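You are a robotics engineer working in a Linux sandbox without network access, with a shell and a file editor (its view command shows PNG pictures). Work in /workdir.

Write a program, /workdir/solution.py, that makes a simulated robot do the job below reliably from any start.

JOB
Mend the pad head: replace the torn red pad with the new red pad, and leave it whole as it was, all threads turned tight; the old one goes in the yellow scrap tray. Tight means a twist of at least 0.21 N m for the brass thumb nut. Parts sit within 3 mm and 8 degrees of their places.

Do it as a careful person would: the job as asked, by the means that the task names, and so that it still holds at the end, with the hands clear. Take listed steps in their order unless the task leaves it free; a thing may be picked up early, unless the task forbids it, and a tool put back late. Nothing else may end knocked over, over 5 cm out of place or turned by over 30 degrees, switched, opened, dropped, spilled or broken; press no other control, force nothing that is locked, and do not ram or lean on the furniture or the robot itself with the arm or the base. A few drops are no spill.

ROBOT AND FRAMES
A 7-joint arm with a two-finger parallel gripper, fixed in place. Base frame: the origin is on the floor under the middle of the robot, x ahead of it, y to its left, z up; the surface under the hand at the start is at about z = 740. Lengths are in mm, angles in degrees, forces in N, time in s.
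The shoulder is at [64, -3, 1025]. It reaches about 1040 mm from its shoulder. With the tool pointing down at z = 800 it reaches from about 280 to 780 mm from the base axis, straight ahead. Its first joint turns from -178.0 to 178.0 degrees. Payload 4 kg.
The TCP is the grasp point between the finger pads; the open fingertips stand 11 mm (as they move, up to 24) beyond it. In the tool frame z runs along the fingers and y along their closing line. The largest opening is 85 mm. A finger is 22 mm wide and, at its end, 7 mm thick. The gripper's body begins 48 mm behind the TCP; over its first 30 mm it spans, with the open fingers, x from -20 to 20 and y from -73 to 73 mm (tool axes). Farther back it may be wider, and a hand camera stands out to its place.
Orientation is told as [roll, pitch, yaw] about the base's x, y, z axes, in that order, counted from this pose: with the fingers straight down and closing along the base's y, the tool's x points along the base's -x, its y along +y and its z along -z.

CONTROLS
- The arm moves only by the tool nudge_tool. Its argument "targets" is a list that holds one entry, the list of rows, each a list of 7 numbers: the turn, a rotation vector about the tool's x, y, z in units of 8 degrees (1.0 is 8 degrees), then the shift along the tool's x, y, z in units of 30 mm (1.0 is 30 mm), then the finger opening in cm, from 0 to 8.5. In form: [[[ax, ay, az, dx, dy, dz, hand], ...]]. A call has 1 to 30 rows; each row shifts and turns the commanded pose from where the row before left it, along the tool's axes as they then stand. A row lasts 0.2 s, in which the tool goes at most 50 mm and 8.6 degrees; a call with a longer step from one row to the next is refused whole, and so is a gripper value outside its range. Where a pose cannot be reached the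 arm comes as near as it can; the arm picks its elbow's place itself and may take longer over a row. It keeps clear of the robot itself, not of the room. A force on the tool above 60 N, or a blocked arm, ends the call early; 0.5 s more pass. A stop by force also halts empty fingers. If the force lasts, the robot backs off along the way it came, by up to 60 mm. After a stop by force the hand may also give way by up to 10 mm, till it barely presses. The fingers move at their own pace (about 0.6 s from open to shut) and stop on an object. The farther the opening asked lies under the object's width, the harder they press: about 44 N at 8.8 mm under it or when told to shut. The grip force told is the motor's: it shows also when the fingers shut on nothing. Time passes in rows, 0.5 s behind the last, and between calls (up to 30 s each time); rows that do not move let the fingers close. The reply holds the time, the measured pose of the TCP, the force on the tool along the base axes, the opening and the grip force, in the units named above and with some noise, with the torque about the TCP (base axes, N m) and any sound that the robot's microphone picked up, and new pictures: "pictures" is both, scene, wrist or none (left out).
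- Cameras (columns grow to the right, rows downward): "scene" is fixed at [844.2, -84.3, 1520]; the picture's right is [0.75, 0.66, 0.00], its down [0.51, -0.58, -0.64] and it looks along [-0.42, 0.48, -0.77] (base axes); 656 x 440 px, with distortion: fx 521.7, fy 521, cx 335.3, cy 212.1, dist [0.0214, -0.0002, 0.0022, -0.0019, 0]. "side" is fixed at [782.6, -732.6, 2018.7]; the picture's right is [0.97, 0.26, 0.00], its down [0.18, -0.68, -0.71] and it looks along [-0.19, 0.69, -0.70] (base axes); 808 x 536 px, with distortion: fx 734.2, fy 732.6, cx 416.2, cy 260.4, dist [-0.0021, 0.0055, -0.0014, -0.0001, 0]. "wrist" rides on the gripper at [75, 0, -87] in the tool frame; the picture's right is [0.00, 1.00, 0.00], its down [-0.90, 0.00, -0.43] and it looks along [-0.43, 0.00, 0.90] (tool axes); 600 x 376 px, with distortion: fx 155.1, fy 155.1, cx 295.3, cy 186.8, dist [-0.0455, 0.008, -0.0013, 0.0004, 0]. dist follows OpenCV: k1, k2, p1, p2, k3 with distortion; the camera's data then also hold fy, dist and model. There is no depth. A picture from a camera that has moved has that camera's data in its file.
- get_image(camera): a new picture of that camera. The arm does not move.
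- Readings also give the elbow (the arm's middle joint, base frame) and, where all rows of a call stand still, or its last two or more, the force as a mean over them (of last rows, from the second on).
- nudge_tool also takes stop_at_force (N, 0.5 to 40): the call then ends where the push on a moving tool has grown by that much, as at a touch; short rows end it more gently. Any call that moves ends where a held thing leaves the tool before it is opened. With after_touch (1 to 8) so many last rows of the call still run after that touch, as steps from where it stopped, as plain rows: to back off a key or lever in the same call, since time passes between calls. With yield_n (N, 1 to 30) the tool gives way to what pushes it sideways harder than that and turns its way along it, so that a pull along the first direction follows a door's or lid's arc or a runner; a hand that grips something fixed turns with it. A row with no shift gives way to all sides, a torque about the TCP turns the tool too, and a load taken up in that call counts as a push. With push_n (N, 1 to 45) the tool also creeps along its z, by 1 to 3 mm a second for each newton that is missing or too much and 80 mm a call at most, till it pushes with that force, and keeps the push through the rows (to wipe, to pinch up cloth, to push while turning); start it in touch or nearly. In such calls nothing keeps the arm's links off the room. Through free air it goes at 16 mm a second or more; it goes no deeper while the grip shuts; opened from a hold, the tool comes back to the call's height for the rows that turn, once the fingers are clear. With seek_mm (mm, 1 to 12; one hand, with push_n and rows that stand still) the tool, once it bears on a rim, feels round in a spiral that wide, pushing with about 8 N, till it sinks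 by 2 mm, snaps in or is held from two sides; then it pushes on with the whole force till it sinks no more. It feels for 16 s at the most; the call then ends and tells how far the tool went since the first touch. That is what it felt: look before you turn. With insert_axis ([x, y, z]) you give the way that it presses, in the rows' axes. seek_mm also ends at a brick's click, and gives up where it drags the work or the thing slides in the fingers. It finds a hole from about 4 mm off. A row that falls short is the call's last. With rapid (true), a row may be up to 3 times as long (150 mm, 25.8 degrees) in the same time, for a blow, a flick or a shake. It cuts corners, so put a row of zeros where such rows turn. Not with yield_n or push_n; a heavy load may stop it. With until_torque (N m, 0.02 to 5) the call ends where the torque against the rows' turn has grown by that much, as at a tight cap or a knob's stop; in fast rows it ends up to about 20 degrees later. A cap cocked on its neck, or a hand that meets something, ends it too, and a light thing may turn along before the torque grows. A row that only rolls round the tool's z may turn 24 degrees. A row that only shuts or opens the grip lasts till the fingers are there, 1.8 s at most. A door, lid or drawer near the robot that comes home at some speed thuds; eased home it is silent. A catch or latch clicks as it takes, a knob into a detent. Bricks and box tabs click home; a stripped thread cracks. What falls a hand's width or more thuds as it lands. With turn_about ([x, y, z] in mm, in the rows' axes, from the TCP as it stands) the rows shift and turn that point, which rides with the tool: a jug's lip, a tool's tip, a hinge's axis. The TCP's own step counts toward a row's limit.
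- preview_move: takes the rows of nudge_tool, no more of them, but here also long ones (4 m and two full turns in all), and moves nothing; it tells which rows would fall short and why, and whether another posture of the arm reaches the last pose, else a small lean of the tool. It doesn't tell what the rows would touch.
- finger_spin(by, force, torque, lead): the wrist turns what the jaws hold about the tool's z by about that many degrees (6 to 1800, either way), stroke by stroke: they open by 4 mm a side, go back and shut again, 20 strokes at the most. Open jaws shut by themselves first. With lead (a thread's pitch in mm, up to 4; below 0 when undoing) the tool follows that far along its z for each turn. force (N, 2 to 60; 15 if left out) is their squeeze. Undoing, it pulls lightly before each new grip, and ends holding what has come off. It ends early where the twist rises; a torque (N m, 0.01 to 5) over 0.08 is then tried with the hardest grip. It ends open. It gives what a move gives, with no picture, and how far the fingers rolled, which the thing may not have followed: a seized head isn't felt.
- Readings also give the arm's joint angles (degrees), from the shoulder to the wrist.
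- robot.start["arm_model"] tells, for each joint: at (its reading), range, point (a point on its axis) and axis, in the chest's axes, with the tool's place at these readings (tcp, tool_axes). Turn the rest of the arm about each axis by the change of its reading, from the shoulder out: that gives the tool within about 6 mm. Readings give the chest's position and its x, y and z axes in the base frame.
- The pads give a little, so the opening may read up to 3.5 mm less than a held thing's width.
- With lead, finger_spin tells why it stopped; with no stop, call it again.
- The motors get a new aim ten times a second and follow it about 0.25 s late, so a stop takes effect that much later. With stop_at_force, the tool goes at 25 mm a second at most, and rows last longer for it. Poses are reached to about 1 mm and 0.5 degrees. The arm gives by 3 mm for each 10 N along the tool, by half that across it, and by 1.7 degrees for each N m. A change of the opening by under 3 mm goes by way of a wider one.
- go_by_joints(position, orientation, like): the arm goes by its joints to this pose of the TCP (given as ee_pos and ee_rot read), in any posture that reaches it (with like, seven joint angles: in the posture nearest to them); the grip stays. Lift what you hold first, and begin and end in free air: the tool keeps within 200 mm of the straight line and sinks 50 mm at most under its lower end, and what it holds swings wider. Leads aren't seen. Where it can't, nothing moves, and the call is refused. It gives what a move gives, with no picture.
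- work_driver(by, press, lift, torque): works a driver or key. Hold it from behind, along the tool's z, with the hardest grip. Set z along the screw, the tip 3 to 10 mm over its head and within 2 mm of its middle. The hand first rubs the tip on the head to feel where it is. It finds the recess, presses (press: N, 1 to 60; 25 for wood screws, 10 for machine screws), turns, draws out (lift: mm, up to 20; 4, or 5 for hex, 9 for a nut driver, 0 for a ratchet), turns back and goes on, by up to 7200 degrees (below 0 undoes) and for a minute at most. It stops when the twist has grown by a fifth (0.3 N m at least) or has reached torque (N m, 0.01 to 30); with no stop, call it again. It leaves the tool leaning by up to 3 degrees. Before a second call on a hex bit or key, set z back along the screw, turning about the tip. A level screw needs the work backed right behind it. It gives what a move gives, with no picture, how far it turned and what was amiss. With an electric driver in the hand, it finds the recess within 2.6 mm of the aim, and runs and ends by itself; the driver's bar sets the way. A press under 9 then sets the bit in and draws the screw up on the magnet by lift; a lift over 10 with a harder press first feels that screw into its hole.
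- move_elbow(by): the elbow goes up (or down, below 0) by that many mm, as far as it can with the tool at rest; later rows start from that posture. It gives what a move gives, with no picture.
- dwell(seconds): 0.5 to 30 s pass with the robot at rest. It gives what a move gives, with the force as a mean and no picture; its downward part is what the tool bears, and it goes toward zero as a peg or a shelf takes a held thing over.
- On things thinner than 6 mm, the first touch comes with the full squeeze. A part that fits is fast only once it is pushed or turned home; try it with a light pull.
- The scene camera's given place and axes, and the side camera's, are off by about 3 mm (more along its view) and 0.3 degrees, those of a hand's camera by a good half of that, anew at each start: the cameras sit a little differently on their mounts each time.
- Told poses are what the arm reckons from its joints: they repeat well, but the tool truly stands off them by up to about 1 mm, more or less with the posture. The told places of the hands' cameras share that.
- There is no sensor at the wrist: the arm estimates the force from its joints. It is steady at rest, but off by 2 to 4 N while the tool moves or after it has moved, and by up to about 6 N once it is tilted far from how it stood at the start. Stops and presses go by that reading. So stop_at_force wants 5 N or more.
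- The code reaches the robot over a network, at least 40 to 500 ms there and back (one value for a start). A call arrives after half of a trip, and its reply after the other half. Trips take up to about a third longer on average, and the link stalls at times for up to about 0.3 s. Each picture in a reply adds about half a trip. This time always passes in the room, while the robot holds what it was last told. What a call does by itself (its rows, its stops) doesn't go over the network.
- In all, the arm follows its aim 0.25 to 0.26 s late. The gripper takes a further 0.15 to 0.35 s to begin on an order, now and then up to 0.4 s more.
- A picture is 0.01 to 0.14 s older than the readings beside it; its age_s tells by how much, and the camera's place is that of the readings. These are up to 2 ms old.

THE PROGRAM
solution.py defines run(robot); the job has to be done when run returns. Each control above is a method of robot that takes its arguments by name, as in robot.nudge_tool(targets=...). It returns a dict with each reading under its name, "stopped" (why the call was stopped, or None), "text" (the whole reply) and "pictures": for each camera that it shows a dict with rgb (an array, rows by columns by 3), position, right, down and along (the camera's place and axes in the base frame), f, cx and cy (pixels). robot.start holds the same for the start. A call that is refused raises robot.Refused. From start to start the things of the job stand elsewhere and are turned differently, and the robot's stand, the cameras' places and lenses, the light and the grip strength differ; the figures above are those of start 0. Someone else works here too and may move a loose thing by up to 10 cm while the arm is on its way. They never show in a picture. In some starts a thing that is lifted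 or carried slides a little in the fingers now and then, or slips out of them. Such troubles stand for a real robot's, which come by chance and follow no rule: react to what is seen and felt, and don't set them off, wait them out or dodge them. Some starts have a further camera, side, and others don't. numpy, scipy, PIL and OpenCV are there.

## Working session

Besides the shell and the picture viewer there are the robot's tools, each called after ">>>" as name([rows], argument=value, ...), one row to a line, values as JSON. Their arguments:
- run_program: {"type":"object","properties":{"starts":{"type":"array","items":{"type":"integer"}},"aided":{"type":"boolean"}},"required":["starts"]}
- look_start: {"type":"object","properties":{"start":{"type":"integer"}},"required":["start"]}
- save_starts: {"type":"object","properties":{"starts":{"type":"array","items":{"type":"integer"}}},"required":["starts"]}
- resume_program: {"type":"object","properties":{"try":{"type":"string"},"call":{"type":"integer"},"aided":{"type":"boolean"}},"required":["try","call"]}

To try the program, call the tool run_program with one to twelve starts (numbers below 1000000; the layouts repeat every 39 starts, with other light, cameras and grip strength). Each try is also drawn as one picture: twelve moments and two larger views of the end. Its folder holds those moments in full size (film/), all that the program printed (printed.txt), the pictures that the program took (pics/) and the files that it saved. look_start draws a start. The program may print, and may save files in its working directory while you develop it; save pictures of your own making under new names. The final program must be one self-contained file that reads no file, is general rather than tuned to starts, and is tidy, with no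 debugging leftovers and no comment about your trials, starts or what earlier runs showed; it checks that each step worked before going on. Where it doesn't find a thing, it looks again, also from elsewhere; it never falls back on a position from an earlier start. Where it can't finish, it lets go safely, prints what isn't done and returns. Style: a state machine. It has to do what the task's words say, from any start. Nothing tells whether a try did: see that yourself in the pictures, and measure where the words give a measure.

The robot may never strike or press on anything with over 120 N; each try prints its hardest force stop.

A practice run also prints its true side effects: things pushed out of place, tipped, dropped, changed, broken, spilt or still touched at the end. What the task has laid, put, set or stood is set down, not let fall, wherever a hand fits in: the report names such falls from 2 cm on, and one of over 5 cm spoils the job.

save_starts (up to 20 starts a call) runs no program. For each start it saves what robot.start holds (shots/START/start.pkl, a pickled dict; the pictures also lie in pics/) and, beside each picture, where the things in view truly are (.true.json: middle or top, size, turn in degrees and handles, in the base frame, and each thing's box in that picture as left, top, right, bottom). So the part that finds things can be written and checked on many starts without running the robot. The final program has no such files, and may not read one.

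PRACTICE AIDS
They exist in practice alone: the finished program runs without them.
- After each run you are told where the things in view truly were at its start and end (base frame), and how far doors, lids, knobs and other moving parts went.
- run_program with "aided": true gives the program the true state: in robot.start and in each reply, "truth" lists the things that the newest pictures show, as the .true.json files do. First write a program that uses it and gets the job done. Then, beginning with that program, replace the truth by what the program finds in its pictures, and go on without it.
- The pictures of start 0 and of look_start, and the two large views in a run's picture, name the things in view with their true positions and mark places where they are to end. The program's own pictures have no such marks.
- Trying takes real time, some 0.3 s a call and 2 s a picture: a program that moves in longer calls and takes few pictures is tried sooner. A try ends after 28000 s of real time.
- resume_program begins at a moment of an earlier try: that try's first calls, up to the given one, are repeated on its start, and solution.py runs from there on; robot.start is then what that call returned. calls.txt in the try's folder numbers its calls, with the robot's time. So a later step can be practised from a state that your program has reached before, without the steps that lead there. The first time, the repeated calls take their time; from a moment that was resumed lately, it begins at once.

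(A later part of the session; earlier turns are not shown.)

>>> resume_program(try="019_start10", call=352, aided=true)

```text
start 10: the program ran to its end; ended at 1054 s after 96 calls; force stops 0; side effects: none; picture: runs/023_start10/film.png
truly, at the start (base frame, mm): blue printing pad middle [539.0, 395.0, 783.0], turned -45.0 degrees; new red pad middle [430.0, 594.0, 761.0], turned -21.0 degrees; white printing pad middle [607.0, 327.0, 783.0], turned -45.0 degrees; clamp plate middle [573.0, 361.0, 777.0], turned -45.0 degrees; dust cover middle [573.0, 361.0, 796.0], turned -45.0 degrees; brass thumb nut middle [498.0, 435.0, 788.0], turned -45.0 degrees; brass thumb nut middle [647.0, 287.0, 788.0], turned -45.0 degrees; torn red pad middle [573.0, 361.0, 783.0], turned -45.0 degrees; yellow scrap tray top [704.0, 91.0, 744.0], turned -26.0 degrees; scrap tray middle [704.0, 91.0, 760.0], turned -26.0 degrees
truly, at the end (base frame, mm): blue printing pad middle [538.0, 395.0, 783.0], turned -45.0 degrees; new red pad middle [572.0, 361.0, 783.0], turned 45.0 degrees; white printing pad middle [606.0, 327.0, 783.0], turned -45.0 degrees; clamp plate middle [496.0, 284.0, 746.0], turned -45.0 degrees; dust cover middle [318.0, 432.0, 756.0], turned -45.0 degrees; brass thumb nut middle [248.0, 543.0, 748.0], turned 30.0 degrees; brass thumb nut middle [714.0, 232.0, 748.0], turned 47.0 degrees; torn red pad middle [708.0, 90.0, 765.0], turned -75.0 degrees; yellow scrap tray top [704.0, 91.0, 744.0], turned -26.0 degrees; pad head middle [572.0, 361.0, 771.0], turned -45.0 degrees; leaflet middle [726.0, 511.0, 873.0], turned -47.0 degrees; scrap tray middle [704.0, 91.0, 760.0], turned -26.0 degrees
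Stopped, because the new pad slipped out of the fingers. Not done: clamp plate not fitted; thumb nut not fitted; thumb nut not fitted; dust cover not fitted
PARK#376
```

```bash
cd /workdir && cat build.py && wc -l src/* && cat src/a_geometry.py src/b_shapes.py
```

```text
"""build.py final | dev [extra.py ...] [resume RUN CALL]"""
import sys,glob,pickle,zlib,base64
s=''.join(open(f).read() for f in sorted(glob.glob('/workdir/src/[a-y]_*.py')))
a=sys.argv[1:]
if a[0]=='dev':
    s+=open('/workdir/src/z_dev.py').read()
    if 'resume' in a:
        k=a.index('resume'); f=open(f'/workdir/runs/{a[k+1]}/states.pkl','rb'); blob=None
        try:
            while True:
                b=pickle.load(f); st=pickle.loads(zlib.decompress(b))
                if st['n']==int(a[k+2]) and blob is None: blob=b; print('resume at',st['state'])
        except EOFError: pass
        s+=f'RESUME = {base64.b64encode(blob)!r}\n'
    for x in a[1:]:
        if x.endswith('.py'): s+=open(x).read()
open('/workdir/solution.py','w').write(s); compile(s,'solution.py','exec'); print(len(s.split('\n')),'lines')
  112 src/a_geometry.py
  218 src/b_shapes.py
  278 src/c_vision.py
  168 src/d_arm.py
  223 src/e_bench.py
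  591 src/f_job.py
  110 src/z_dev.py
 1700 total
"""Mend the pad head: swap its torn red pad for the new one and close it up again.

Lengths are in mm, angles in degrees and forces in N. A pose is a 4x4 matrix in the base
frame. A thing's own frame lies in the middle of its underside, z up and x along its length.
The hand's frame lies at the TCP, z toward the wrist and y along the closing line.
"""
import contextlib
import copy
import enum
import functools
import itertools
from dataclasses import dataclass

import cv2
import numpy as np
from scipy.ndimage import maximum_filter1d
from scipy.optimize import least_squares
from scipy.spatial.transform import Rotation


# ---------------------------------------------------------------- geometry

def frame(x=0.0, y=0.0, z=0.0, yaw=0.0, pitch=0.0, roll=0.0):
    pose = np.eye(4)
    pose[:3, :3] = Rotation.from_euler("ZYX", [yaw, pitch, roll], degrees=True).as_matrix()
    pose[:3, 3] = x, y, z
    return pose


def motion(steps):
    """Poses for steps given as shift and rotation vector (..., 6)."""
    steps = np.asarray(steps, float)
    poses = np.tile(np.eye(4), steps.shape[:-1] + (1, 1))
    poses[..., :3, :3] = Rotation.from_rotvec(steps[..., 3:], degrees=True).as_matrix()
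    poses[..., :3, 3] = steps[..., :3]
    return poses


def step_between(start, end):
    """Shift and rotation vector that lead from one pose to another, in the first one's axes."""
    step = inverse(start) @ end
    return np.r_[step[:3, 3], Rotation.from_matrix(step[:3, :3]).as_rotvec(degrees=True)]


def inverse(pose):
    return np.linalg.inv(pose)


def place(pose, points):
    return np.asarray(points) @ np.swapaxes(pose[..., :3, :3], -1, -2) + pose[..., None, :3, 3]


def shifted(pose, shift):
    moved = pose.copy()
    moved[:3, 3] += shift
    return moved


def raised(pose, height):
    return shifted(pose, (0, 0, height))


def distance(first, second):
    return float(np.linalg.norm(first[:3, 3] - second[:3, 3]))


def wrap(angle):
    return (angle + 180) % 360 - 180


def bearing(vector):
    return float(np.degrees(np.arctan2(vector[1], vector[0])))


def tilt_of(pose):
    return float(np.degrees(np.arccos(np.clip(pose[2, 2], -1, 1))))


def yaw_of(pose):
    """The turn about the vertical that is left when the tilt is taken out."""
    return float(np.degrees(np.arctan2(pose[1, 0] - pose[0, 1], pose[0, 0] + pose[1, 1])))


def levelled(pose, z=None):
    return frame(pose[0, 3], pose[1, 3], pose[2, 3] if z is None else z, yaw_of(pose))


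def spots_round(centre, radius, spacing=8.0):
    """A grid of places (x, y) within a circle."""
    ticks = np.arange(-radius, radius + 1, spacing)
    grid = np.array(list(itertools.product(ticks, ticks)))
    return grid[np.linalg.norm(grid, axis=1) <= radius] + centre[:2]


def block(length, width, bottom, top, x=0.0, y=0.0):
    return np.array(list(itertools.product((x - length / 2, x + length / 2),
                                           (y - width / 2, y + width / 2), (bottom, top))), float)


def lathe(profile, x=0.0, y=0.0):
    """Points on a round body whose profile is given as (diameter, height) pairs."""
    angles = np.linspace(0, 2 * np.pi, 24, endpoint=False)
    return np.array([(x + diameter / 2 * np.cos(angle), y + diameter / 2 * np.sin(angle), z)
                     for diameter, z in profile for angle in angles])


def shell(points, spacing):
    """Points spread over the faces of the box that bounds the given points."""
    low, high = points.min(0), points.max(0)
    ticks = [np.linspace(a, b, int(np.ceil((b - a) / spacing)) + 1) for a, b in zip(low, high)]
    grid = np.array(list(itertools.product(*ticks)))
    return grid[((grid == low) | (grid == high)).any(1)]


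# ---------------------------------------------------------------- the things of the job

GREEN, RED, YELLOW, BLUE, PALE, OTHER, UNSEEN = range(7)
BRIGHT, DARK = (1, 0, 0), (-1, 0, 0)
REDDISH, BLUISH, NOT_BLUE = (1, -1, 0), (-1, 0, 1), (1, 0, -1)

TABLE_GUESS = 740.0
STUDS = (-105.0, 105.0)
POCKETS = (-48.0, 0.0, 48.0)
PAD_SEAT, PLATE_SEAT, PLATE_TOP, THREAD_START = 22.0, 31.0, 40.0, 48.0
LEAD = 1.25


@dataclass
class Patch:
    """A convex body of one colour; other colours in `also` may show on or before it.

    A shiny body may glare white instead.
    """
    points: np.ndarray
    colour: int
    also: tuple = ()
    weight: float = 1.0
    shiny: bool = False


@dataclass
class Outline:
    """A convex body that stands out in a mix of R, G and B; without one it only hides others.

    With a `side` of 1 it shows only from above, with -1 only from below. Where it is brighter
    than `sheer`, what is round it may be brighter still.
    """
    points: np.ndarray
    mix: tuple = None
    side: int = 0
    sheer: float = np.inf


@dataclass
class Grip:
    """A way to hold a part: its width there, the heights on it that the fingertips go to from above
    and from below, how far the fingers are told to close beyond that width, and the turns, the
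    shifts along the part and the most pitch at which it can be had.

    On their way there the fingers stand wider by one of the `spares`. A `sideways` grip spans the
    part's height; it serves to fetch the part out of a corner.
    """
    width: float
    tips: tuple
    squeeze: float
    spins: range
    alongs: tuple = (0,)
    most_pitch: float = 180.0
    spares: tuple = (18, 10)
    sideways: bool = False


@dataclass
class Shape:
    """How a thing looks, the boxes that it fills, and how it is handled.

    The first grip is the one to fit it with, and `entry` is how far it sinks into its place.
    `rests` are the tilts at which it lies still on the table, and `steepest` is the most that it
    tilts when it leans on something. On its side it shows its `profile`. Edges that lie close
    together can make it seem shifted by up to `blur`.
    """
    patches: list
    outlines: list
    bodies: list
    grips: tuple = ()
    symmetry: int = 2
    entry: float = 3.0
    rests: tuple = (0,)
    steepest: float = 180.0
    profile: tuple = ()
    blur: float = 0.0


ANY_WAY, FOUR_WAYS, ACROSS, ALONG = range(0, 360, 15), range(0, 360, 90), range(0, 360, 180), range(90, 360, 180)

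DOME = lathe([(32.3, 9), (33.3, 20), (32.6, 26), (28.5, 32), (21.6, 37), (14.5, 40.5), (5, 42.8)])
PAD = Shape(
    patches=[Patch(DOME, RED, weight=2), Patch(block(42, 42, 8, 9), PALE, (RED,))],
    outlines=[Outline(DOME, REDDISH), Outline(block(41.6, 41.6, 9, 9), BRIGHT, side=1)],
    profile=(Outline(DOME, REDDISH), Outline(block(41.6, 41.6, 0, 9), BRIGHT, sheer=0)),
    bodies=[block(42, 42, 0, 9), block(32, 32, 9, 30), block(22, 22, 30, 43)],
    grips=(Grip(42, (3.7, 12), 7, FOUR_WAYS), Grip(33.5, (12.5,), 5, ANY_WAY, most_pitch=70),
           Grip(43, (-7,), 6, FOUR_WAYS, most_pitch=40, sideways=True)),
    symmetry=4, rests=(0, 105), steepest=145)

NUT = Shape(
    patches=[Patch(lathe([(30, 8), (30, 16)]), YELLOW, (PALE,), shiny=True)],
    outlines=[Outline(lathe([(29.7, 16)]), BRIGHT, side=1), Outline(lathe([(8.5, 16)]), DARK, side=1),
              Outline(lathe([(29.7, 4)]), BRIGHT, side=-1), Outline(lathe([(9, 0)]), DARK, side=-1)],
    profile=(Outline(lathe([(29.7, 4), (29.7, 16)]), NOT_BLUE), Outline(lathe([(22, 0), (22, 4)]), NOT_BLUE)),
    bodies=[lathe([(22, 0), (29.5, 4), (29.5, 16)])],
    grips=(Grip(30, (3.5, 13), 9, ANY_WAY), Grip(16, (-5,), 9, ANY_WAY, most_pitch=0, sideways=True)),
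    symmetry=24, entry=5, rests=(0, 90, 180), blur=1.2)

PLATE = Shape(
    patches=[Patch(block(55, 56, 0, 9, x), BLUE, (PALE,)) for x in (-95.5, 95.5)]
    + [Patch(block(136, 10, 3, 12, y=y), BLUE, (PALE,), 0.5) for y in (-23, 23)],
    outlines=[Outline(block(246.8, 56.5, 8.7, 8.7), BLUISH)]
    + [Outline(lathe([(9.5, 8.8)], x), NOT_BLUE) for x in STUDS]
    + [Outline(lathe([(36.4, 12)], x), NOT_BLUE) for x in POCKETS],
    profile=(Outline(block(246.4, 56.4, 0, 9.5), BLUISH),),
    bodies=[block(246, 56, 0, 9), block(146, 51, 9, 12)],
    grips=(Grip(56, (1.5, 9), 8, ACROSS, (0, -37, 37, -74, 74)),
           Grip(19, (1.5,), 9, ALONG, (-24, 24), most_pitch=20),
           Grip(9, (0,), 9, ACROSS, (-85, 85), most_pitch=0, spares=(75,), sideways=True)),
    entry=22, steepest=90)

LID = block(149.2, 55.4, 31.8, 31.8)
COVER = Shape(
    patches=[Patch(block(150, 56, 28, 32), PALE, (OTHER,))],
    outlines=[Outline(LID, BRIGHT, sheer=150)],
    bodies=[block(150, 56, 0, 32)],
    grips=tuple(Grip(56, tips, 5.5, ACROSS, (0, -22, 22, -45, 45)) for tips in ((12, 20), (20, 12))),
    rests=(0, 90, 180), blur=1.9)

FIXTURE = Shape(
    patches=[Patch(block(292, 84, 12, 14), PALE, (BLUE, YELLOW, RED, OTHER), weight=2),
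             Patch(block(246, 56, 14, 28), BLUE)],
    outlines=[Outline(block(292, 84.1, 13.6, 13.6), BRIGHT)]
    + [Outline(lathe([(8, 16)], x, y), DARK) for x in (-136, 136) for y in (-30, 30)],
    bodies=[block(292, 84, 0, 14), block(246, 56, 14, 25)]
    + [block(side, side, 25, top, x) for x in STUDS for side, top in ((20, 31), (8, 53))])

HEAD = Shape(
    patches=[Patch(lathe([(30, 50), (30, 56)], x), YELLOW, (PALE,)) for x in STUDS]
    + [Patch(block(48, 56, 31, 40, x), BLUE, (YELLOW, PALE)) for x in (-99, 99)] + FIXTURE.patches[:1],
    outlines=FIXTURE.outlines + [Outline(block(246, 56, 14, 40)), Outline(block(150, 56, 40, 72))]
    + [Outline(face.points + (x, 0, PLATE_TOP), face.mix) for x in STUDS for face in NUT.outlines[:2]],
    bodies=FIXTURE.bodies)

TRAY_FLOOR = 4.0
TRAY = Shape(
    patches=[Patch(np.vstack([block(128, 98, 0, 0), block(152, 92, 38, 38), block(122, 122, 38, 38)]),
                   YELLOW)],
    outlines=[],
    bodies=[block(16, 112, 0, 41, x=x) for x in (-69, 69)]
    + [block(142, 16, 0, 41, y=y) for y in (-54, 54)])

SHEET = place(frame(z=4, roll=60), block(420, 300, 0, 0, y=150))
LEAFLET = Shape(
    patches=[Patch(SHEET, PALE, (BLUE, YELLOW, RED))],
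    outlines=[Outline(SHEET, BRIGHT)],
    bodies=[block(424, 156 - 0.57 * z, z, z + 12, y=78 + 0.285 * z) for z in range(0, 265, 12)],
    symmetry=1)


class Thing:
    """A thing on the table: where it is, where it belongs and where it may be put by."""

    def __init__(self, name, shape, pose):
        self.name, self.shape, self.pose = name, shape, pose
        self.seat, self.spot = pose, None
        self.skin = np.vstack([shell(body, 12) for body in shape.bodies])
        self.height = self.skin[:, 2].max()
        self.is_round = shape.symmetry > 2

    def gap_to(self, points, pose=None):
        """The least distance of the points from the thing; below zero if one is inside."""
        local = place(inverse(self.pose if pose is None else pose), points)[:, None]
        beyond = np.maximum(np.min(self.shape.bodies, 1) - local, local - np.max(self.shape.bodies, 1))
        return float((np.linalg.norm(np.maximum(beyond, 0), axis=-1) + np.minimum(beyond.max(-1), 0)).min())

    def twin_near(self, pose, other):
        """Of all poses that look like the given one, the one that is turned most like the other."""
        twins = [pose @ frame(yaw=yaw) for yaw in np.arange(0, 360, 360 / self.shape.symmetry)]
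        return max(twins, key=lambda twin: np.trace(twin[:3, :3].T @ other[:3, :3]))

    def upturned(self, pose):
        return pose @ frame(z=self.height, roll=180)

    def stood_up(self):
        """The pose that it takes when it is tipped upright on its lower long edge."""
        side = np.sign(self.pose[2, 1])
        edge = frame(y=-side * self.skin[:, 1].max())
        slope = -np.degrees(np.arcsin(self.pose[2, 0]))
        foot = frame(*(self.pose @ edge)[:3, 3], bearing(self.pose[:, 0]), slope, 90 * side)
        return foot @ inverse(edge @ frame(z=self.height / 3))

    def standoff(self, hand):
        """The step back along its axis from which a hand can rise without touching the thing."""
        local = place(inverse(hand) @ self.pose, self.skin)
        step = frame(z=local[np.abs(local[:, 0]) < 40, 2].max(initial=-20) + 35)
        while min(self.gap_to(place(raised(hand @ step, rise), hand_skin(30))) for rise in range(0, 150, 15)) < 8:
            step = step @ frame(z=10)
        return step


def finger_reach(opening):
    """How far the fingertips stand beyond the TCP."""
    return float(np.interp(opening, [0, 30, 42, 56, 70, 85], [24, 23.4, 22.3, 19.8, 16.2, 11]))


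def finger_blocks(opening):
    tip = -finger_reach(opening)
    return [block(length, outer - inner, tip + bottom, tip + top, y=side * (opening + inner + outer) / 2)
            for side in (-1, 1)
            for length, inner, outer, bottom, top in ((22, 0, 7.5, 0, 6), (22, 0, 14.5, 6, 38),
                                                      (28, 8, 33, 39, 62))]


def hand_blocks(opening):
    """Boxes round the fingers, the gripper's body, the wrist and the cameras on them."""
    return finger_blocks(opening) + [
        block(40, 146, 48, 80), block(76, 100, 80, 150), block(92, 92, 150, 330),
        block(36, 40, 70, 115, x=-76), block(42, 44, 65, 115, x=51), block(40, 92, 145, 185, x=-58)]


@functools.cache
def hand_skin(opening):
    return np.vstack([shell(body, 11 if body[0, 2] < 45 else 22) for body in hand_blocks(opening)])
```

```bash
cd /workdir && cat src/c_vision.py
```

```text
# ---------------------------------------------------------------- seeing

def is_green(rgb):
    red, green, blue = np.moveaxis(rgb, -1, 0)
    return (green > 1.13 * red) & (green > 1.05 * blue) & (green > 22)


def white_balance(rgb):
    """Gains that give the table top the same green in every camera."""
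    rgb = rgb.astype(np.float32)
    table = rgb[is_green(rgb) & (rgb[..., 1] > 30)]
    return np.array([49, 71, 50]) / np.median(table, axis=0) if len(table) > 500 else np.ones(3)


def colour_classes(raw, gains):
    raw = cv2.GaussianBlur(raw, (0, 0), 0.6)
    rgb = raw * gains
    red, green, blue = np.moveaxis(np.where(raw.max(-1, keepdims=True) > 250, raw, rgb), -1, 0)
    glare = raw[..., 0] > 245
    return np.select(
        [is_green(rgb),
         (red > 1.7 * green) & (red > 1.7 * blue) & (red > 35),
         (blue < np.where(glare, 0.82, 0.62) * np.minimum(red, green)) & (red > 40),
         (red < 0.66 * blue) & (blue > 45),
         rgb.max(-1) < 62,
         blue > 0.79 * red],
        [GREEN, RED, YELLOW, BLUE, UNSEEN, PALE], OTHER).astype(np.uint8)


def sample(image, pixels):
    """The image's values at pixels of any array shape; zero outside of it."""
    flat = np.clip(pixels.reshape(-1, 2), -9, 9999).astype(np.float32)
    grid = np.resize(flat, (len(flat) // 1024 + 1, 1024, 2))
    values = cv2.remap(image, grid, None, cv2.INTER_LINEAR)
    return values.ravel()[:len(flat)].reshape(pixels.shape[:-1])


class View:
    """One picture, freed of distortion, with its camera and the colour class of each pixel."""

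    def __init__(self, picture, gains):
        self.focal = np.array([picture["f"], picture.get("fy", picture["f"])])
        self.centre = np.array([picture["cx"], picture["cy"]]) - 0.5
        matrix = np.vstack([np.column_stack([np.diag(self.focal), self.centre]), (0, 0, 1)])
        raw = np.asarray(picture["rgb"], np.float32)
        maps = cv2.initUndistortRectifyMap(matrix, np.array(picture.get("dist", [0.0] * 5)), None,
                                           matrix, raw.shape[1::-1], cv2.CV_32FC1)
        raw = cv2.remap(raw, *maps, cv2.INTER_CUBIC)
        self.rgb = (raw * gains).astype(np.float32)
        self.classes = colour_classes(raw, gains)
        self.hidden = np.zeros(self.classes.shape, np.uint8)
        self.camera = np.eye(4)
        self.camera[:3] = np.column_stack([picture[k] for k in ("right", "down", "along", "position")])

    def corrected(self, correction):
        view = copy.copy(self)
        view.camera = self.camera @ correction
        return view

    def project(self, points):
        local = (points - self.camera[:3, 3]) @ self.camera[:3, :3]
        return self.centre + self.focal * local[..., :2] / np.maximum(local[..., 2:], 5.0)

    def paint(self, image, points, value):
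        hull = cv2.convexHull(np.round(self.project(points) * 8).astype(np.int32))
        cv2.fillConvexPoly(image, hull, value, shift=3)

    def hide(self, points):
        self.paint(self.hidden, points, 1)
        self.paint(self.classes, points, UNSEEN)

    def shows(self, points):
        """The share of the points that lie in the picture and not behind the robot."""
        return float(sample(np.float32(self.classes != UNSEEN), self.project(points)).mean())


def dimmest(views, points):
    """How bright the darkest part of a face is, over all views that show its points."""
    values = np.concatenate([sample(view.rgb[..., 0] * (view.hidden == 0), view.project(points)) for view in views])
    return np.percentile(np.r_[values[values > 0], 0], 10)


class Finder:
    """Rates poses of a shape by the colours that it would cover, and searches for the best.

    Pixels that the known other things account for neither count for a pose nor against it.
    """

    COMPASS = np.array([np.cos(np.radians(np.arange(7, 360, 22.5))),
                        np.sin(np.radians(np.arange(7, 360, 22.5)))])
    RINGS, SHARES, HALO = np.array([0.35, 0.68, 0.92]), np.array([0.28, 0.38, 0.34]), 1.12

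    def __init__(self, shape, views, others, table):
        self.shape, self.views, self.table = shape, views, table
        self.size = np.ptp(np.vstack(shape.bodies)[:, 0])
        self.random = np.random.default_rng(0)
        self.evidence = []
        for view in views:
            expected = np.full_like(view.classes, UNSEEN)
            drawn = [(place(thing.pose, patch.points), patch.colour)
                     for thing in others for patch in thing.shape.patches]
            for points, colour in sorted(drawn, key=lambda item: item[0][:, 2].max()):
                view.paint(expected, points, colour)
            self.evidence.append([self._weigh(view, expected, patch) for patch in shape.patches])

    @staticmethod
    def _weigh(view, expected, patch):
        def vacant(*colours):
            return cv2.dilate(np.uint8(np.isin(expected, colours)), np.ones((3, 3), np.uint8)) == 0

        own = (view.classes == patch.colour) & vacant(patch.colour)
        wrong = ~np.isin(view.classes, (patch.colour, UNSEEN, *patch.also))
        if patch.shiny:
            own |= (view.rgb[..., :2].min(-1) > 180) & (view.classes != UNSEEN) & vacant(YELLOW, PALE, RED)
        return cv2.GaussianBlur(np.float32(np.select([own, wrong], [1, -1])), (0, 0), 0.8)

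    def rate(self, poses):
        """About 1 where the shape fills an area of its colours, 0 or less where it doesn't."""
        total = np.zeros(len(poses))
        for view, maps in zip(self.views, self.evidence):
            for patch, evidence in zip(self.shape.patches, maps):
                points = place(poses, patch.points)
                extremes = (view.project(points) @ self.COMPASS).argmax(1)
                middle = points.mean(1, keepdims=True)
                first = np.take_along_axis(points, extremes[..., None], 1) - middle
                second = np.roll(first, -1, axis=1)
                areas = np.linalg.norm(np.cross(first, second), axis=-1) + 1e-6
                rim = np.stack([first + (second - first) * share for share in (0.12, 0.5, 0.88)])
                inside = sum(share * sample(evidence, view.project(middle + ring * rim))
                             for ring, share in zip(self.RINGS, self.SHARES))
                beyond = np.maximum(sample(evidence, view.project(middle + self.HALO * rim)), 0)
                total += patch.weight * ((inside - 0.6 * beyond).mean(0) * areas).sum(1) / areas.sum(1)
        return total / (len(self.views) * sum(patch.weight for patch in self.shape.patches))

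    def quality(self, pose):
        """The rating of a pose, counted over those views that can show it."""
        points = place(pose, np.vstack([ring * patch.points + (1 - ring) * patch.points.mean(0)
                                        for patch in self.shape.patches for ring in self.RINGS]))
        shown = sum(view.shows(points) for view in self.views)
        return float(self.rate(pose[None])[0]) * len(self.views) / max(shown, 0.4 * len(self.views))

    def _possible(self, poses):
        lowest = place(poses, np.vstack(self.shape.bodies))[..., 2].min(1)
        return poses[(lowest > self.table - 7) & (poses[:, 2, 2] >= np.cos(np.radians(self.shape.steepest)))]

    def polish(self, poses, tumbled=False):
        """Improves on the given poses by ever smaller random steps."""
        pivot = frame(*np.vstack(self.shape.bodies).mean(0))
        shift = 5 + self.size / 15
        spread = np.array([shift, shift, 4, 9, 9, 12] if tumbled else [shift, shift, 0, 0, 0, 12])
        for shrink in 0.78 ** np.arange(12):
            steps = self.random.normal(size=(200, 6)) * spread * shrink * self.random.random((200, 1))
            parents = poses[self.random.integers(len(poses), size=200)]
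            children = parents @ pivot @ motion(2 * steps) @ inverse(pivot)
            poses = np.concatenate([poses, self._possible(children)])
            poses = poses[np.argsort(-self.rate(poses))[:10]]
        return poses[0]

    def search(self, spots, tumbled=False, yaws=(-180, 180)):
        """The best pose over the given spots (x, y): upright on the table, or lying anyhow."""
        key = self.shape.patches[0].points.mean(0)
        heights = np.arange(8, 90, 14) if tumbled else key[2:]
        anchors = np.vstack([np.column_stack([spots, np.full(len(spots), self.table + height)])
                             for height in heights])
        votes = sum(sample(maps[0], view.project(anchors)) for view, maps in zip(self.views, self.evidence))
        odds = np.maximum(votes, 1e-3) ** 2
        anchors = self.random.choice(anchors, 5000, p=odds / odds.sum())
        poses = motion(np.outer(self.random.uniform(*yaws, len(anchors)), [0, 0, 0, 0, 0, 1]))
        if tumbled:
            leans = self.random.choice([4, 25, 90], (len(poses), 6))
            poses = poses @ motion(self.random.normal(size=(len(poses), 6)) * leans * [0, 0, 0, 1, 1, 0])
        poses[:, :3, 3] = anchors - poses[:, :3, :3] @ key
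        poses = self._possible(poses)
        poses = poses[np.argsort(-self.rate(poses))]
        found = []
        while len(poses) and len(found) < 4:
            near = np.linalg.norm(poses[:, :3, 3] - poses[0, :3, 3], axis=1) < 30 + self.size / 8
            found.append(self.polish(poses[near][:10], tumbled))
            poses = poses[~near]
        return found[int(self.rate(np.array(found)).argmax())]


def outline_points(view, shape, pose):
    """For each outline, its visible points in the shape's frame and their normals in the picture."""
    eye_height = (inverse(pose) @ view.camera)[2, 3]
    facing = [outline for outline in shape.outlines if outline.side * (eye_height - outline.points[0, 2]) >= 0]
    lying = shape.profile if abs(pose[2, 2]) < 0.77 else ()
    for outline in lying or facing or shape.outlines:
        if outline.mix is None:
            continue
        world = place(pose, outline.points)
        covered = view.hidden.copy()
        for other in lying or facing:
            solid = other is not outline and np.ptp(other.points[:, 2]) > 0
            if solid and (lying or place(pose, other.points)[:, 2].mean() > world[:, 2].mean()):
                view.paint(covered, place(pose, other.points), 1)
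        covered[[0, -1]] = covered[:, [0, -1]] = 1
        clear = np.float32(cv2.dilate(covered, np.ones((5, 5), np.uint8)) == 0)
        pixels = view.project(world)
        ring = cv2.convexHull(np.float32(pixels), returnPoints=False)[:, 0]
        ring = np.r_[ring, ring[0]]
        sides = np.diff(pixels[ring], axis=0)
        lengths = np.linalg.norm(sides, axis=1) + 1e-9
        marks = np.r_[0, np.cumsum(lengths)]
        stations = np.linspace(0, marks[-1], int(np.clip(marks[-1] / 2, 12, 160)), endpoint=False)
        side = np.searchsorted(marks, stations, side="right") - 1
        points = np.column_stack([np.interp(stations, marks, axis) for axis in outline.points[ring].T])
        normals = sides[side, ::-1] * (1, -1) / lengths[side, None]
        keep = sample(clear, view.project(place(pose, points))) > 0.99
        yield outline, points[keep], normals[keep]


def match_edges(view, shape, pose, span):
    """Pairs outline points with the best edge within `span` pixels across the outline.

    Gives the points, their normals, the edges' pixels and whether each edge is distinct.
    """
    offsets = np.arange(-span - 1.5, span + 1.51, 0.5)
    matches = []
    for outline, points, normals in outline_points(view, shape, pose):
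        pixels = view.project(place(pose, points))
        image = view.rgb @ np.float32(outline.mix)
        across = pixels[:, None] + offsets[:, None] * normals[:, None]
        profile = sum(sample(image, across + k * normals[:, None, ::-1] * (1, -1)) for k in (-1, 0, 1)) / 3
        drop = profile[:, :-4] - profile[:, 4:]
        drop = np.where(profile[:, :-4] > outline.sheer, np.abs(drop), drop)
        crest = drop[:, 1:-1] >= np.maximum(drop[:, :-2], drop[:, 2:])
        best = (crest * drop[:, 1:-1] * np.exp(-0.5 * (offsets[3:-3] / span) ** 2)).argmax(1) + 1
        before, peak, after = (drop[np.arange(len(drop)), best + k] for k in (-1, 0, 1))
        fine = np.clip(0.25 * (after - before) / np.maximum(2 * peak - before - after, 1e-3), -0.5, 0.5)
        edges = pixels + (offsets[best + 2] + fine)[:, None] * normals
        matches.append((points, normals, edges, (peak > 9) & (peak >= np.maximum(before, after))))
    return [np.concatenate(column) for column in zip(*matches)]


def faces_lengthwise(view, pose, points, normals):
    """Which outline points tell more about a shift along the shape than about one across it."""
    pixels = view.project(place(pose, points))
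    along, across = (np.abs(((view.project(place(pose, points + axis)) - pixels) * normals).sum(1))
                     for axis in np.eye(3)[:2])
    return along > across


def fit_edges(shape, views, pose, freedom, camera_freedom=(0,) * 6, spans=(6, 4, 2.5, 1.5)):
    """Moves a pose, within about `freedom` (shifts and turns), till its outlines lie on edges.

    Gives the pose, its support and the cameras' correction. The support is the share of the outline
    that found an edge, taken of the sides or of the ends, whichever is less.
    """
    scale = np.r_[freedom, camera_freedom, 0.2]
    free = scale > 0
    state = np.zeros(free.sum())

    def unpack(values):
        full = np.zeros(len(scale))
        full[free] = values * scale[free]
        return pose @ motion(full[:6]), motion(full[6:12]), full[12]

    def misses(values):
        moved, correction, swell = unpack(values)
        return np.concatenate([
            (((view.corrected(correction).project(place(moved, points)) - edges) * normals).sum(1) + swell)[distinct]
            for view, (points, normals, edges, distinct) in zip(views, matches)])

    for span in spans:
        matches = [match_edges(view.corrected(unpack(state)[1]), shape, unpack(state)[0], span)
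                   for view in views]
        for tolerance in (span / 2, span / 4):
            weights = 1.5 / np.sqrt(1 + (misses(state) / tolerance) ** 2)
            state = least_squares(lambda values: np.r_[weights * misses(values), values], state,
                                  method="lm", max_nfev=60).x
    hits = np.abs(misses(state)) < 1
    distinct = np.concatenate([match[3] for match in matches])
    ends = np.concatenate([faces_lengthwise(view, pose, *match[:2]) for view, match in zip(views, matches)])
    support = min(hits[group[distinct]].sum() / max(group.sum(), 10) for group in (ends, ~ends))
    return unpack(state)[0], float(support), unpack(state)[1]
```

```bash
cd /workdir && cat src/d_arm.py src/e_bench.py
```

```text
# ---------------------------------------------------------------- the robot

class Setback(Exception):
    """A step didn't work; it may be tried again."""


class OutOfReach(Setback):
    """The arm came only as near to a pose as it could."""


class Arm:
    """Turns poses of the hand into rows for nudge_tool, and keeps the newest readings."""

    ROLL_LIMIT, BEND_LIMIT = 158.0, 112.0
    TOOL_SIGNS = np.array([-1, 1, -1, -1, 1, -1])

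    def __init__(self, robot):
        self.robot = robot
        self.read(robot.start)
        self.aim, self.opening = self.pose, min(self.width, 85.0)
        self.load, self.hold = None, None
        model = robot.start["arm_model"]
        joints = np.array(model["point"])
        self.shoulder = robot.start["chest position"] + np.r_[joints[0, :2], joints[1, 2]]
        self.links = np.linalg.norm(joints[[3, 5]] - joints[[1, 3]], axis=1)
        self.hand_length = np.linalg.norm(joints[5] - model["tcp"])

    def read(self, reply):
        roll, pitch, yaw = reply["ee_rot"]
        self.pose = frame(*reply["ee_pos"], yaw, pitch, roll)
        self.reply, self.width = reply, reply["width"]

    def wrist(self, pose):
        return pose[:3, 3] + self.hand_length * pose[:3, 2]

    def swing(self, pose):
        return bearing(self.wrist(pose) - self.shoulder)

    def wrist_angles(self, pose):
        """With the elbow up: how far the hand is bent off the forearm, how far of that toward the robot,
        and its roll."""
        outward = self.wrist(pose) - self.shoulder
        span, (upper, lower) = np.linalg.norm(outward), self.links
        corner = np.arccos(np.clip((span ** 2 + lower ** 2 - upper ** 2) / (2 * span * lower), -1, 1))
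        dip = np.degrees(corner - np.arcsin(outward[2] / span))
        forearm, _, upward = frame(yaw=bearing(outward), pitch=dip)[:3, :3].T @ pose[:3, :3]
        bend, inward = np.degrees(np.arccos(np.clip([-forearm[2], upward[2]], -1, 1)))
        return bend, 90 - inward, wrap(180 - bearing(forearm))

    def roll_at(self, pose):
        """What the last joint reads at a pose; near its ends, on its present side."""
        roll, reading = self.wrist_angles(pose)[2], self.reply["joint angles"][6]
        return roll if abs(roll - reading) < 305 else reading + wrap(roll - reading)

    def reaches(self, pose):
        """Whether the arm gets there with its wrist bent the usual way; a straight wrist may flip over."""
        outward = self.wrist(pose) - self.shoulder
        bend, inward, _ = self.wrist_angles(pose)
        return (np.linalg.norm(outward[:2]) > 250 and np.linalg.norm(outward) < self.links.sum() - 12
                and inward > 12 and bend < self.BEND_LIMIT and abs(self.roll_at(pose)) < self.ROLL_LIMIT)

    def line(self, start, end, stride):
        """Poses along a straight way; the hand turns the way round that its last joint allows."""
        turn = self.roll_at(end) - self.roll_at(start) + wrap(self.swing(end) - self.swing(start))
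        turn += wrap(yaw_of(end) - yaw_of(start) - turn)
        first, last = (step_between(np.eye(4), pose @ frame(yaw=-yaw_of(pose))) for pose in (start, end))
        count = int(max(distance(start, end) / stride,
                        np.hypot(turn, np.linalg.norm(last[3:] - first[3:])) / 7)) + 1
        return [motion(first + share * (last - first)) @ frame(yaw=yaw_of(start) + share * turn)
                for share in np.arange(1, count + 1) / count]

    def follow(self, poses, **options):
        """Goes through the poses, a row for each. Tells whether a touch ended the way."""
        for index in range(0, len(poses), 30):
            start, batch = self.aim, poses[index:index + 30]
            steps = [step_between(a, b) * self.TOOL_SIGNS for a, b in zip([start] + batch, batch)]
            rows = [np.r_[step[3:] / 8, step[:3] / 30, self.opening / 10].round(6).tolist() for step in steps]
            self.read(self.robot.nudge_tool(targets=[rows], **options))
            stop, text = self.reply["stopped"], self.reply["text"]
            short = "out of reach" in text
            if stop and "row's line" in text:
                way = batch[-1][:3, 3] - start[:3, 3]
                self.aim = shifted(start, way * (way @ (self.pose - start)[:3, 3]) / max(way @ way, 1e-6))
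            else:
                self.aim = self.pose if stop or short else batch[-1]
            if self.load:
                self.load.pose = self.pose @ self.hold
                if self.reply["grip_force"] < 3:
                    lost, self.load = self.load, None
                    raise Setback(f"the {lost.name} slipped out of the fingers")
            if short:
                raise OutOfReach("a place is out of the arm's reach")
            if stop and not {"stop_at_force", "seek_mm"} & set(options):
                raise Setback(f"the arm stopped short: {stop}")
            if stop:
                return True
        return False

    def move(self, goal, stride=30.0):
        self.follow(self.line(self.aim, goal, stride) + [goal])

    def feel(self, goal, force=8.0, stride=4.5):
        """Moves straight to the goal unless something is met first; tells whether it was."""
        return self.follow(self.line(self.aim, goal, stride), stop_at_force=force)

    def trim(self):
        """Makes the next move take up most of what the hand stands off its aim; tells if that is little."""
        miss = step_between(self.aim, self.pose)
        self.aim = self.aim @ motion(0.7 * miss)
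        return np.abs(miss[:3]).max() < 0.35 and np.abs(miss[3:]).max() < 0.25

    def settle(self, goal, rounds=2):
        for _ in range(rounds):
            self.move(goal)
            if self.trim():
                break

    def set_fingers(self, opening):
        self.opening = min(opening, 85.0)
        self.follow([self.aim] * 2)

    def stroke(self, opening, turn, rise=0.0):
        """Sets the fingers, then rolls the hand about its own axis while it rises."""
        self.opening = opening
        count = int(abs(turn) / 23.9) + 1
        self.follow([self.aim @ frame(z=rise * share, yaw=turn * share)
                     for share in np.r_[0:count + 1, count] / count])


class Eyes:
    """Takes pictures and masks the robot in them."""

    def __init__(self, arm):
        self.arm = arm
        self.gains = {name: white_balance(picture["rgb"])
                      for name, picture in arm.robot.start["pictures"].items()}
        self.correction = np.eye(4)

    def middle(self, height):
        """The place at that height which the scene camera looks at."""
        position, along = (np.array(self.arm.robot.start["pictures"]["scene"][k]) for k in ("position", "along"))
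        return position + along * (height - position[2]) / along[2]

    def wrist(self, hide_load=True):
        arm = self.arm
        arm.follow([arm.aim], pictures="wrist")
        view = View(arm.reply["pictures"]["wrist"], self.gains["wrist"]).corrected(self.correction)
        return self._masked(view, hand_blocks(arm.width)[:7], hide_load)

    def fixed(self):
        arm, views = self.arm, []
        joints = [arm.shoulder, np.array(arm.reply["elbow"]), arm.wrist(arm.pose)]
        girth = block(90, 90, -45, 45)
        for name in sorted(set(self.gains) - {"wrist"}):
            view = View(arm.robot.get_image(camera=name)["pictures"][name], self.gains[name])
            for first, second in zip(joints, joints[1:]):
                view.hide(np.vstack([first + girth, second + girth]))
            views.append(self._masked(view, hand_blocks(arm.width), True))
        return views

    def _masked(self, view, blocks, hide_load):
        for body in blocks:
            view.hide(place(self.arm.pose, body))
        if hide_load and self.arm.load:
            view.hide(place(self.arm.load.pose, self.arm.load.skin))
        return view


# ---------------------------------------------------------------- planning on the bench

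@dataclass
class Grasp:
    """The hand's pose in a part's frame, and how wide the fingers stand on their way there."""
    grip: Grip
    offset: np.ndarray
    opening: float


def grasp_offset(grip, spin=0.0, pitch=0.0, along=0.0):
    """The hand's pose in a part's frame; a pitched hand goes no deeper with its fingers' corners."""
    slope = np.sin(np.radians(pitch))
    height = grip.tips[0] + 11 * abs(slope) if abs(pitch) <= 90 else grip.tips[1] - 11 * abs(slope)
    base = frame(along, 0, grip.width / 2, spin, roll=90) if grip.sideways else frame(along, yaw=spin)
    return base @ frame(x=-6 * slope, z=height, pitch=pitch) @ frame(z=finger_reach(grip.width))


class Bench:
    """What stands where on the table, and the grasps, ways and places that this leaves free."""

    CELL, EXTENT = 4.0, 1100.0
    LOOSE_HEIGHT, HEADROOM, STEEPEST_HAND = 41.0, 11.0, 53.0

    def __init__(self, arm):
        self.arm = arm
        self.table = TABLE_GUESS
        self.things = []
        self.head = None
        self.random = np.random.default_rng(0)
        self.corner = arm.shoulder[:2] - self.EXTENT
        self.room = np.zeros((int(2 * self.EXTENT / self.CELL),) * 2, np.float32)

    def add(self, name, shape, pose):
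        self.things.append(Thing(name, shape, pose))
        return self.things[-1]

    def others(self, thing=None):
        return [other for other in self.things if other not in (thing, self.arm.load)]

    def finder(self, shape, views, thing=None):
        return Finder(shape, views, self.others(thing), self.table)

    def lies_flat(self, pose):
        return tilt_of(pose) < 6 and abs(pose[2, 3] - self.table) < 2.5

    def set_table(self, height):
        for thing in self.things:
            thing.pose = thing.seat = raised(thing.pose, height - self.table)
        self.table = height

    def cells(self, points):
        return (points[..., :2] - self.corner) / self.CELL

    def map_free_room(self, views):
        """Notes for each place on the table how far the bare green reaches round it."""
        x, y = np.meshgrid(*(low + self.CELL * np.arange(len(self.room)) for low in self.corner))
        points = np.stack([x, y, np.full_like(x, self.table)], -1)
        bare = np.uint8(np.any([sample(np.float32(view.classes == GREEN), view.project(points)) > 0.9
                                for view in views], axis=0))
        self.room = cv2.distanceTransform(cv2.medianBlur(bare, 3), cv2.DIST_L2, 5) * self.CELL

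    def table_spots(self, centre, radius):
        """A grid of places round a centre that lie on the table and within the arm's reach."""
        spots = spots_round(centre, radius)
        hull = cv2.convexHull(cv2.findNonZero(np.uint8(self.room > 8)))
        table = cv2.fillConvexPoly(np.zeros_like(self.room), hull, 1) * (self.relief() < 100)
        near = np.linalg.norm(spots - self.arm.shoulder[:2], axis=1) < self.arm.links.sum() + 180
        return spots[near & (sample(table, self.cells(spots)) > 0.5)]

    def gap(self, points, ignoring=None):
        return min((thing.gap_to(points) for thing in self.others(ignoring)), default=np.inf)

    def hand_gap(self, pose, opening, ignoring=None):
        """The room between the hand and the things; none where it would come near the table."""
        skin = hand_skin(round(opening))
        points = place(pose, skin)
        heights = points[:, 2] - self.table - 0.07 * np.maximum(skin[:, 2], 0)
        return self.gap(points, ignoring) if heights.min() > 0.5 else -1.0

    def workable(self, pose, openings, ignoring=None):
        """The least room that the hand has at a pose and over it, or -1 if it can't get there."""
        above = pose @ frame(z=35)
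        if tilt_of(pose) > self.STEEPEST_HAND or not all(map(self.arm.reaches, (pose, above, raised(above, 25)))):
            return -1.0
        return min([self.hand_gap(pose, opening, ignoring) for opening in openings]
                   + [self.hand_gap(above, max(openings), ignoring)])

    def relief(self):
        """For each place on the table, the height of what stands on it or close by."""
        tops = np.zeros_like(self.room)
        bodies = [place(thing.pose, body) for thing in self.others() for body in thing.shape.bodies]
        for body in sorted(bodies, key=lambda body: body[:, 2].max()):
            hull = cv2.convexHull(np.int32(self.cells(body).round()))
            cv2.fillConvexPoly(tops, hull, float(body[:, 2].max() - self.table))
        return cv2.dilate(tops, cv2.getStructuringElement(cv2.MORPH_ELLIPSE, (5, 5)))

    def route(self, goal):
        """Poses along a way to the goal, straight or bowed, that stays low but clear of all things,
        of loose ones wherever they are, and keeps a load over the bare table where it can."""
        arm, relief = self.arm, self.relief()
        load = place(arm.hold, arm.load.skin) if arm.load else np.empty((0, 3))
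        skin = np.vstack([hand_skin(round(arm.opening)), load])
        stride = 20 if arm.load else 30
        length = distance(arm.aim, goal) + 1
        aside = frame(yaw=bearing((goal - arm.aim)[:3, 3]))[:3, 1]
        options = []
        for bow in (0, 35, -35, 70, -70, 110, -110):
            poses = np.array([arm.aim] + arm.line(arm.aim, goal, stride * length / (length + 2 * abs(bow))))
            poses[:, :3, 3] += np.outer(bow * np.sin(np.linspace(0, np.pi, len(poses))), aside)
            points = place(poses, skin)
            tops = sample(relief, self.cells(points))
            tops = np.where(tops > self.LOOSE_HEIGHT + 5, tops + self.HEADROOM, self.LOOSE_HEIGHT)
            lifts = np.maximum(self.table + tops + self.HEADROOM - points[..., 2], 0).max(1)
            poses[:, 2, 3] = maximum_filter1d(poses[:, 2, 3] + lifts, 3)
            corners = [arm.aim, poses[0], *poses, poses[-1], goal, goal]
            steps = np.diff(np.array(corners)[:, :3, 3], axis=0)
            cost = np.linalg.norm(steps * (1, 1, 3), axis=1).sum()
            cost += 500 * sum(not arm.reaches(pose) for pose in poses)
            if arm.load:
                under = self.cells(place(poses, load))
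                cost += 60 * ((sample(relief, under) > 0) | (sample(self.room, under) < 15)).any(1).sum()
            options.append((cost, corners))
        corners = min(options, key=lambda option: option[0])[1]
        return [pose for start, end in zip(corners, corners[1:]) for pose in arm.line(start, end, 1.3 * stride)]

    def viewpoint(self, target, height, along, across, yaw=0):
        """A pose to look from, drawn toward the robot till it is clear and within reach."""
        pose = frame(*target[:2], self.table + height, yaw_of(self.head.pose) + yaw) @ frame(along, across)
        for _ in range(40):
            if self.arm.reaches(raised(pose, 15)) and self.hand_gap(pose, self.arm.opening) > 12:
                break
            outward = (pose[:3, 3] - self.arm.shoulder) * (1, 1, 0)
            radius = np.linalg.norm(outward)
            pose = shifted(pose, outward / radius * (-10 if radius > 420 else 10) + (0, 0, 3))
        return pose

    def best_grasp(self, part, whim=0.0):
        """The most upright and central grasp that leaves the hand room; `whim` varies the choice."""
        options = []
        for rank, grip in enumerate(part.shape.grips):
            pitches = [pitch for pitch in range(-170, 181, 10) if abs(pitch) <= grip.most_pitch]
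            for spin, pitch, along in itertools.product(grip.spins, pitches, grip.alongs):
                offset = grasp_offset(grip, spin, pitch, along)
                pose = part.pose @ offset
                if tilt_of(pose) < self.STEEPEST_HAND:
                    cost = (0.7 * abs(pitch) + 0.01 * pitch ** 2 + 0.012 * tilt_of(pose) ** 2 + 0.6 * abs(along)
                            + abs(self.arm.roll_at(pose) - self.arm.roll_at(self.head.pose)) / 60
                            + 25 * rank + 250 * grip.sideways + whim * self.random.random())
                    options += [(cost - spare, Grasp(grip, offset, grip.width + spare)) for spare in grip.spares]
        best, least = None, np.inf
        for cost, grasp in sorted(options, key=lambda option: option[0]):
            if cost >= least:
                break
            pose, skin = part.pose @ grasp.offset, hand_skin(round(grasp.opening))
            room = min(self.workable(pose, (grasp.grip.width, grasp.opening), part),
                       part.gap_to(place(pose, skin[skin[:, 2] > 45])))
            cost += 7 * max(5 - room, 0)
            if room > 0 and cost < least:
                best, least = grasp, cost
        if best is None:
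            raise Setback(f"the hand finds no room to take the {part.name}")
        return best

    def bare_places(self, part, attitude, facing):
        """Poses for a part, tilted as in `attitude`, on the bare table; the nearest come first."""
        near = (part.pose if part.spot is None else part.spot)[:2, 3]
        booked = [thing for thing in self.others(part) if thing.spot is not None]
        centres = place(self.head.pose, np.pad(spots_round(np.zeros(2), 400, 10), ((0, 0), (0, 1))))[:, :2]
        options = []
        for turn in range(-135, 181, 45):
            pose = frame(z=self.table - place(attitude, part.skin)[:, 2].min(), yaw=facing + turn) @ attitude
            room = sample(self.room, self.cells(centres[:, None] + place(pose, part.skin)[:, :2])).min(1)
            costs = (np.linalg.norm(centres - near, axis=1) + 6 * np.maximum(34 - room, 0)
                     + 40 * (turn != 0) + 20 * (turn % 90 != 0))
            options += [(cost, pose, centre) for cost, centre in zip(costs[room > 14], centres[room > 14])]
        options.sort(key=lambda option: option[0])
        for _, pose, centre in options[:600] + options[600::13]:
            pose = shifted(pose, (*centre, 0))
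            skin = place(pose, part.skin)
            if all(thing.gap_to(skin, thing.spot) > 28 for thing in booked) and self.gap(skin, part) > 26:
                yield pose

    def find_spot(self, part, hold):
        """Where a part, held so, can be put by as upright as may be, and be taken up again to right it further.

        A part that is held very much aslant may be set on its edge, from where it rights itself.
        """
        grip, hand = part.shape.grips[0], inverse(hold)
        opening = (self.arm.width if self.arm.load else grip.width) + 18
        facing = yaw_of(self.head.pose) + (yaw_of(hold) if part.is_round else 0)
        if abs(hand[2, 1]) > 0.7:
            spin = 90 * round(bearing(hand[:3, 2]) / 90)
        else:
            spin = bearing(hand[:3, 1]) + (90 if hand[2, 0] > 0 else -90)
        last_resorts = [(rest, rest) for rest in part.shape.rests[1:]] or [(0, 41), (0, 53), (0, 65)]
        for rest, tilt in [(0, 0), (0, 10), (0, 20)] + last_resorts:
            attitude = frame(yaw=spin, pitch=-tilt) @ frame(yaw=-spin)
            if tilt_of(attitude @ hand) > self.STEEPEST_HAND:
                continue
            regrasps = ([grasp_offset(grip, spin, rest - 42), grasp_offset(grip, spin + 180, 50 - rest)]
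                        if rest else [grasp_offset(grip), grasp_offset(grip, 180)])
            for pose in self.bare_places(part, attitude, facing):
                resting = pose if rest else levelled(pose, self.table)
                if (self.workable(raised(pose @ hand, 3), (opening,), part) > 6
                        and any(self.workable(resting @ offset, (grip.width + 18,), part) > 6 for offset in regrasps)):
                    return pose
        raise Setback(f"there is no free place for the {part.name}")

    def find_tray_place(self, tray, part, hold):
        """Where to set a part down in the tray; the hand leans outward if it must, to reach."""
        outward = frame(yaw=bearing(tray.pose[:3, 3] - self.arm.shoulder))
        facing = yaw_of(self.head.pose) + yaw_of(hold)
        options = itertools.product((0, -14, 14, -28, 28), (0, -13, 13), range(-165, 180, 15), range(0, 41, 5))
        for x, y, turn, lean in sorted(options, key=lambda o: np.hypot(o[0], o[1]) + abs(o[2]) / 8 + 4 * o[3]):
            pose = outward @ frame(pitch=-lean) @ inverse(outward) @ frame(yaw=facing + turn)
            pose[:3, 3] = place(tray.pose, [(x, y, TRAY_FLOOR - place(pose, part.skin)[:, 2].min())])[0]
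            if (tray.gap_to(place(pose, part.skin)) > 8
                    and self.workable(pose @ inverse(hold), (self.arm.width + 14,)) > 5):
                return pose
        raise Setback("the hand can't get into the tray")
```

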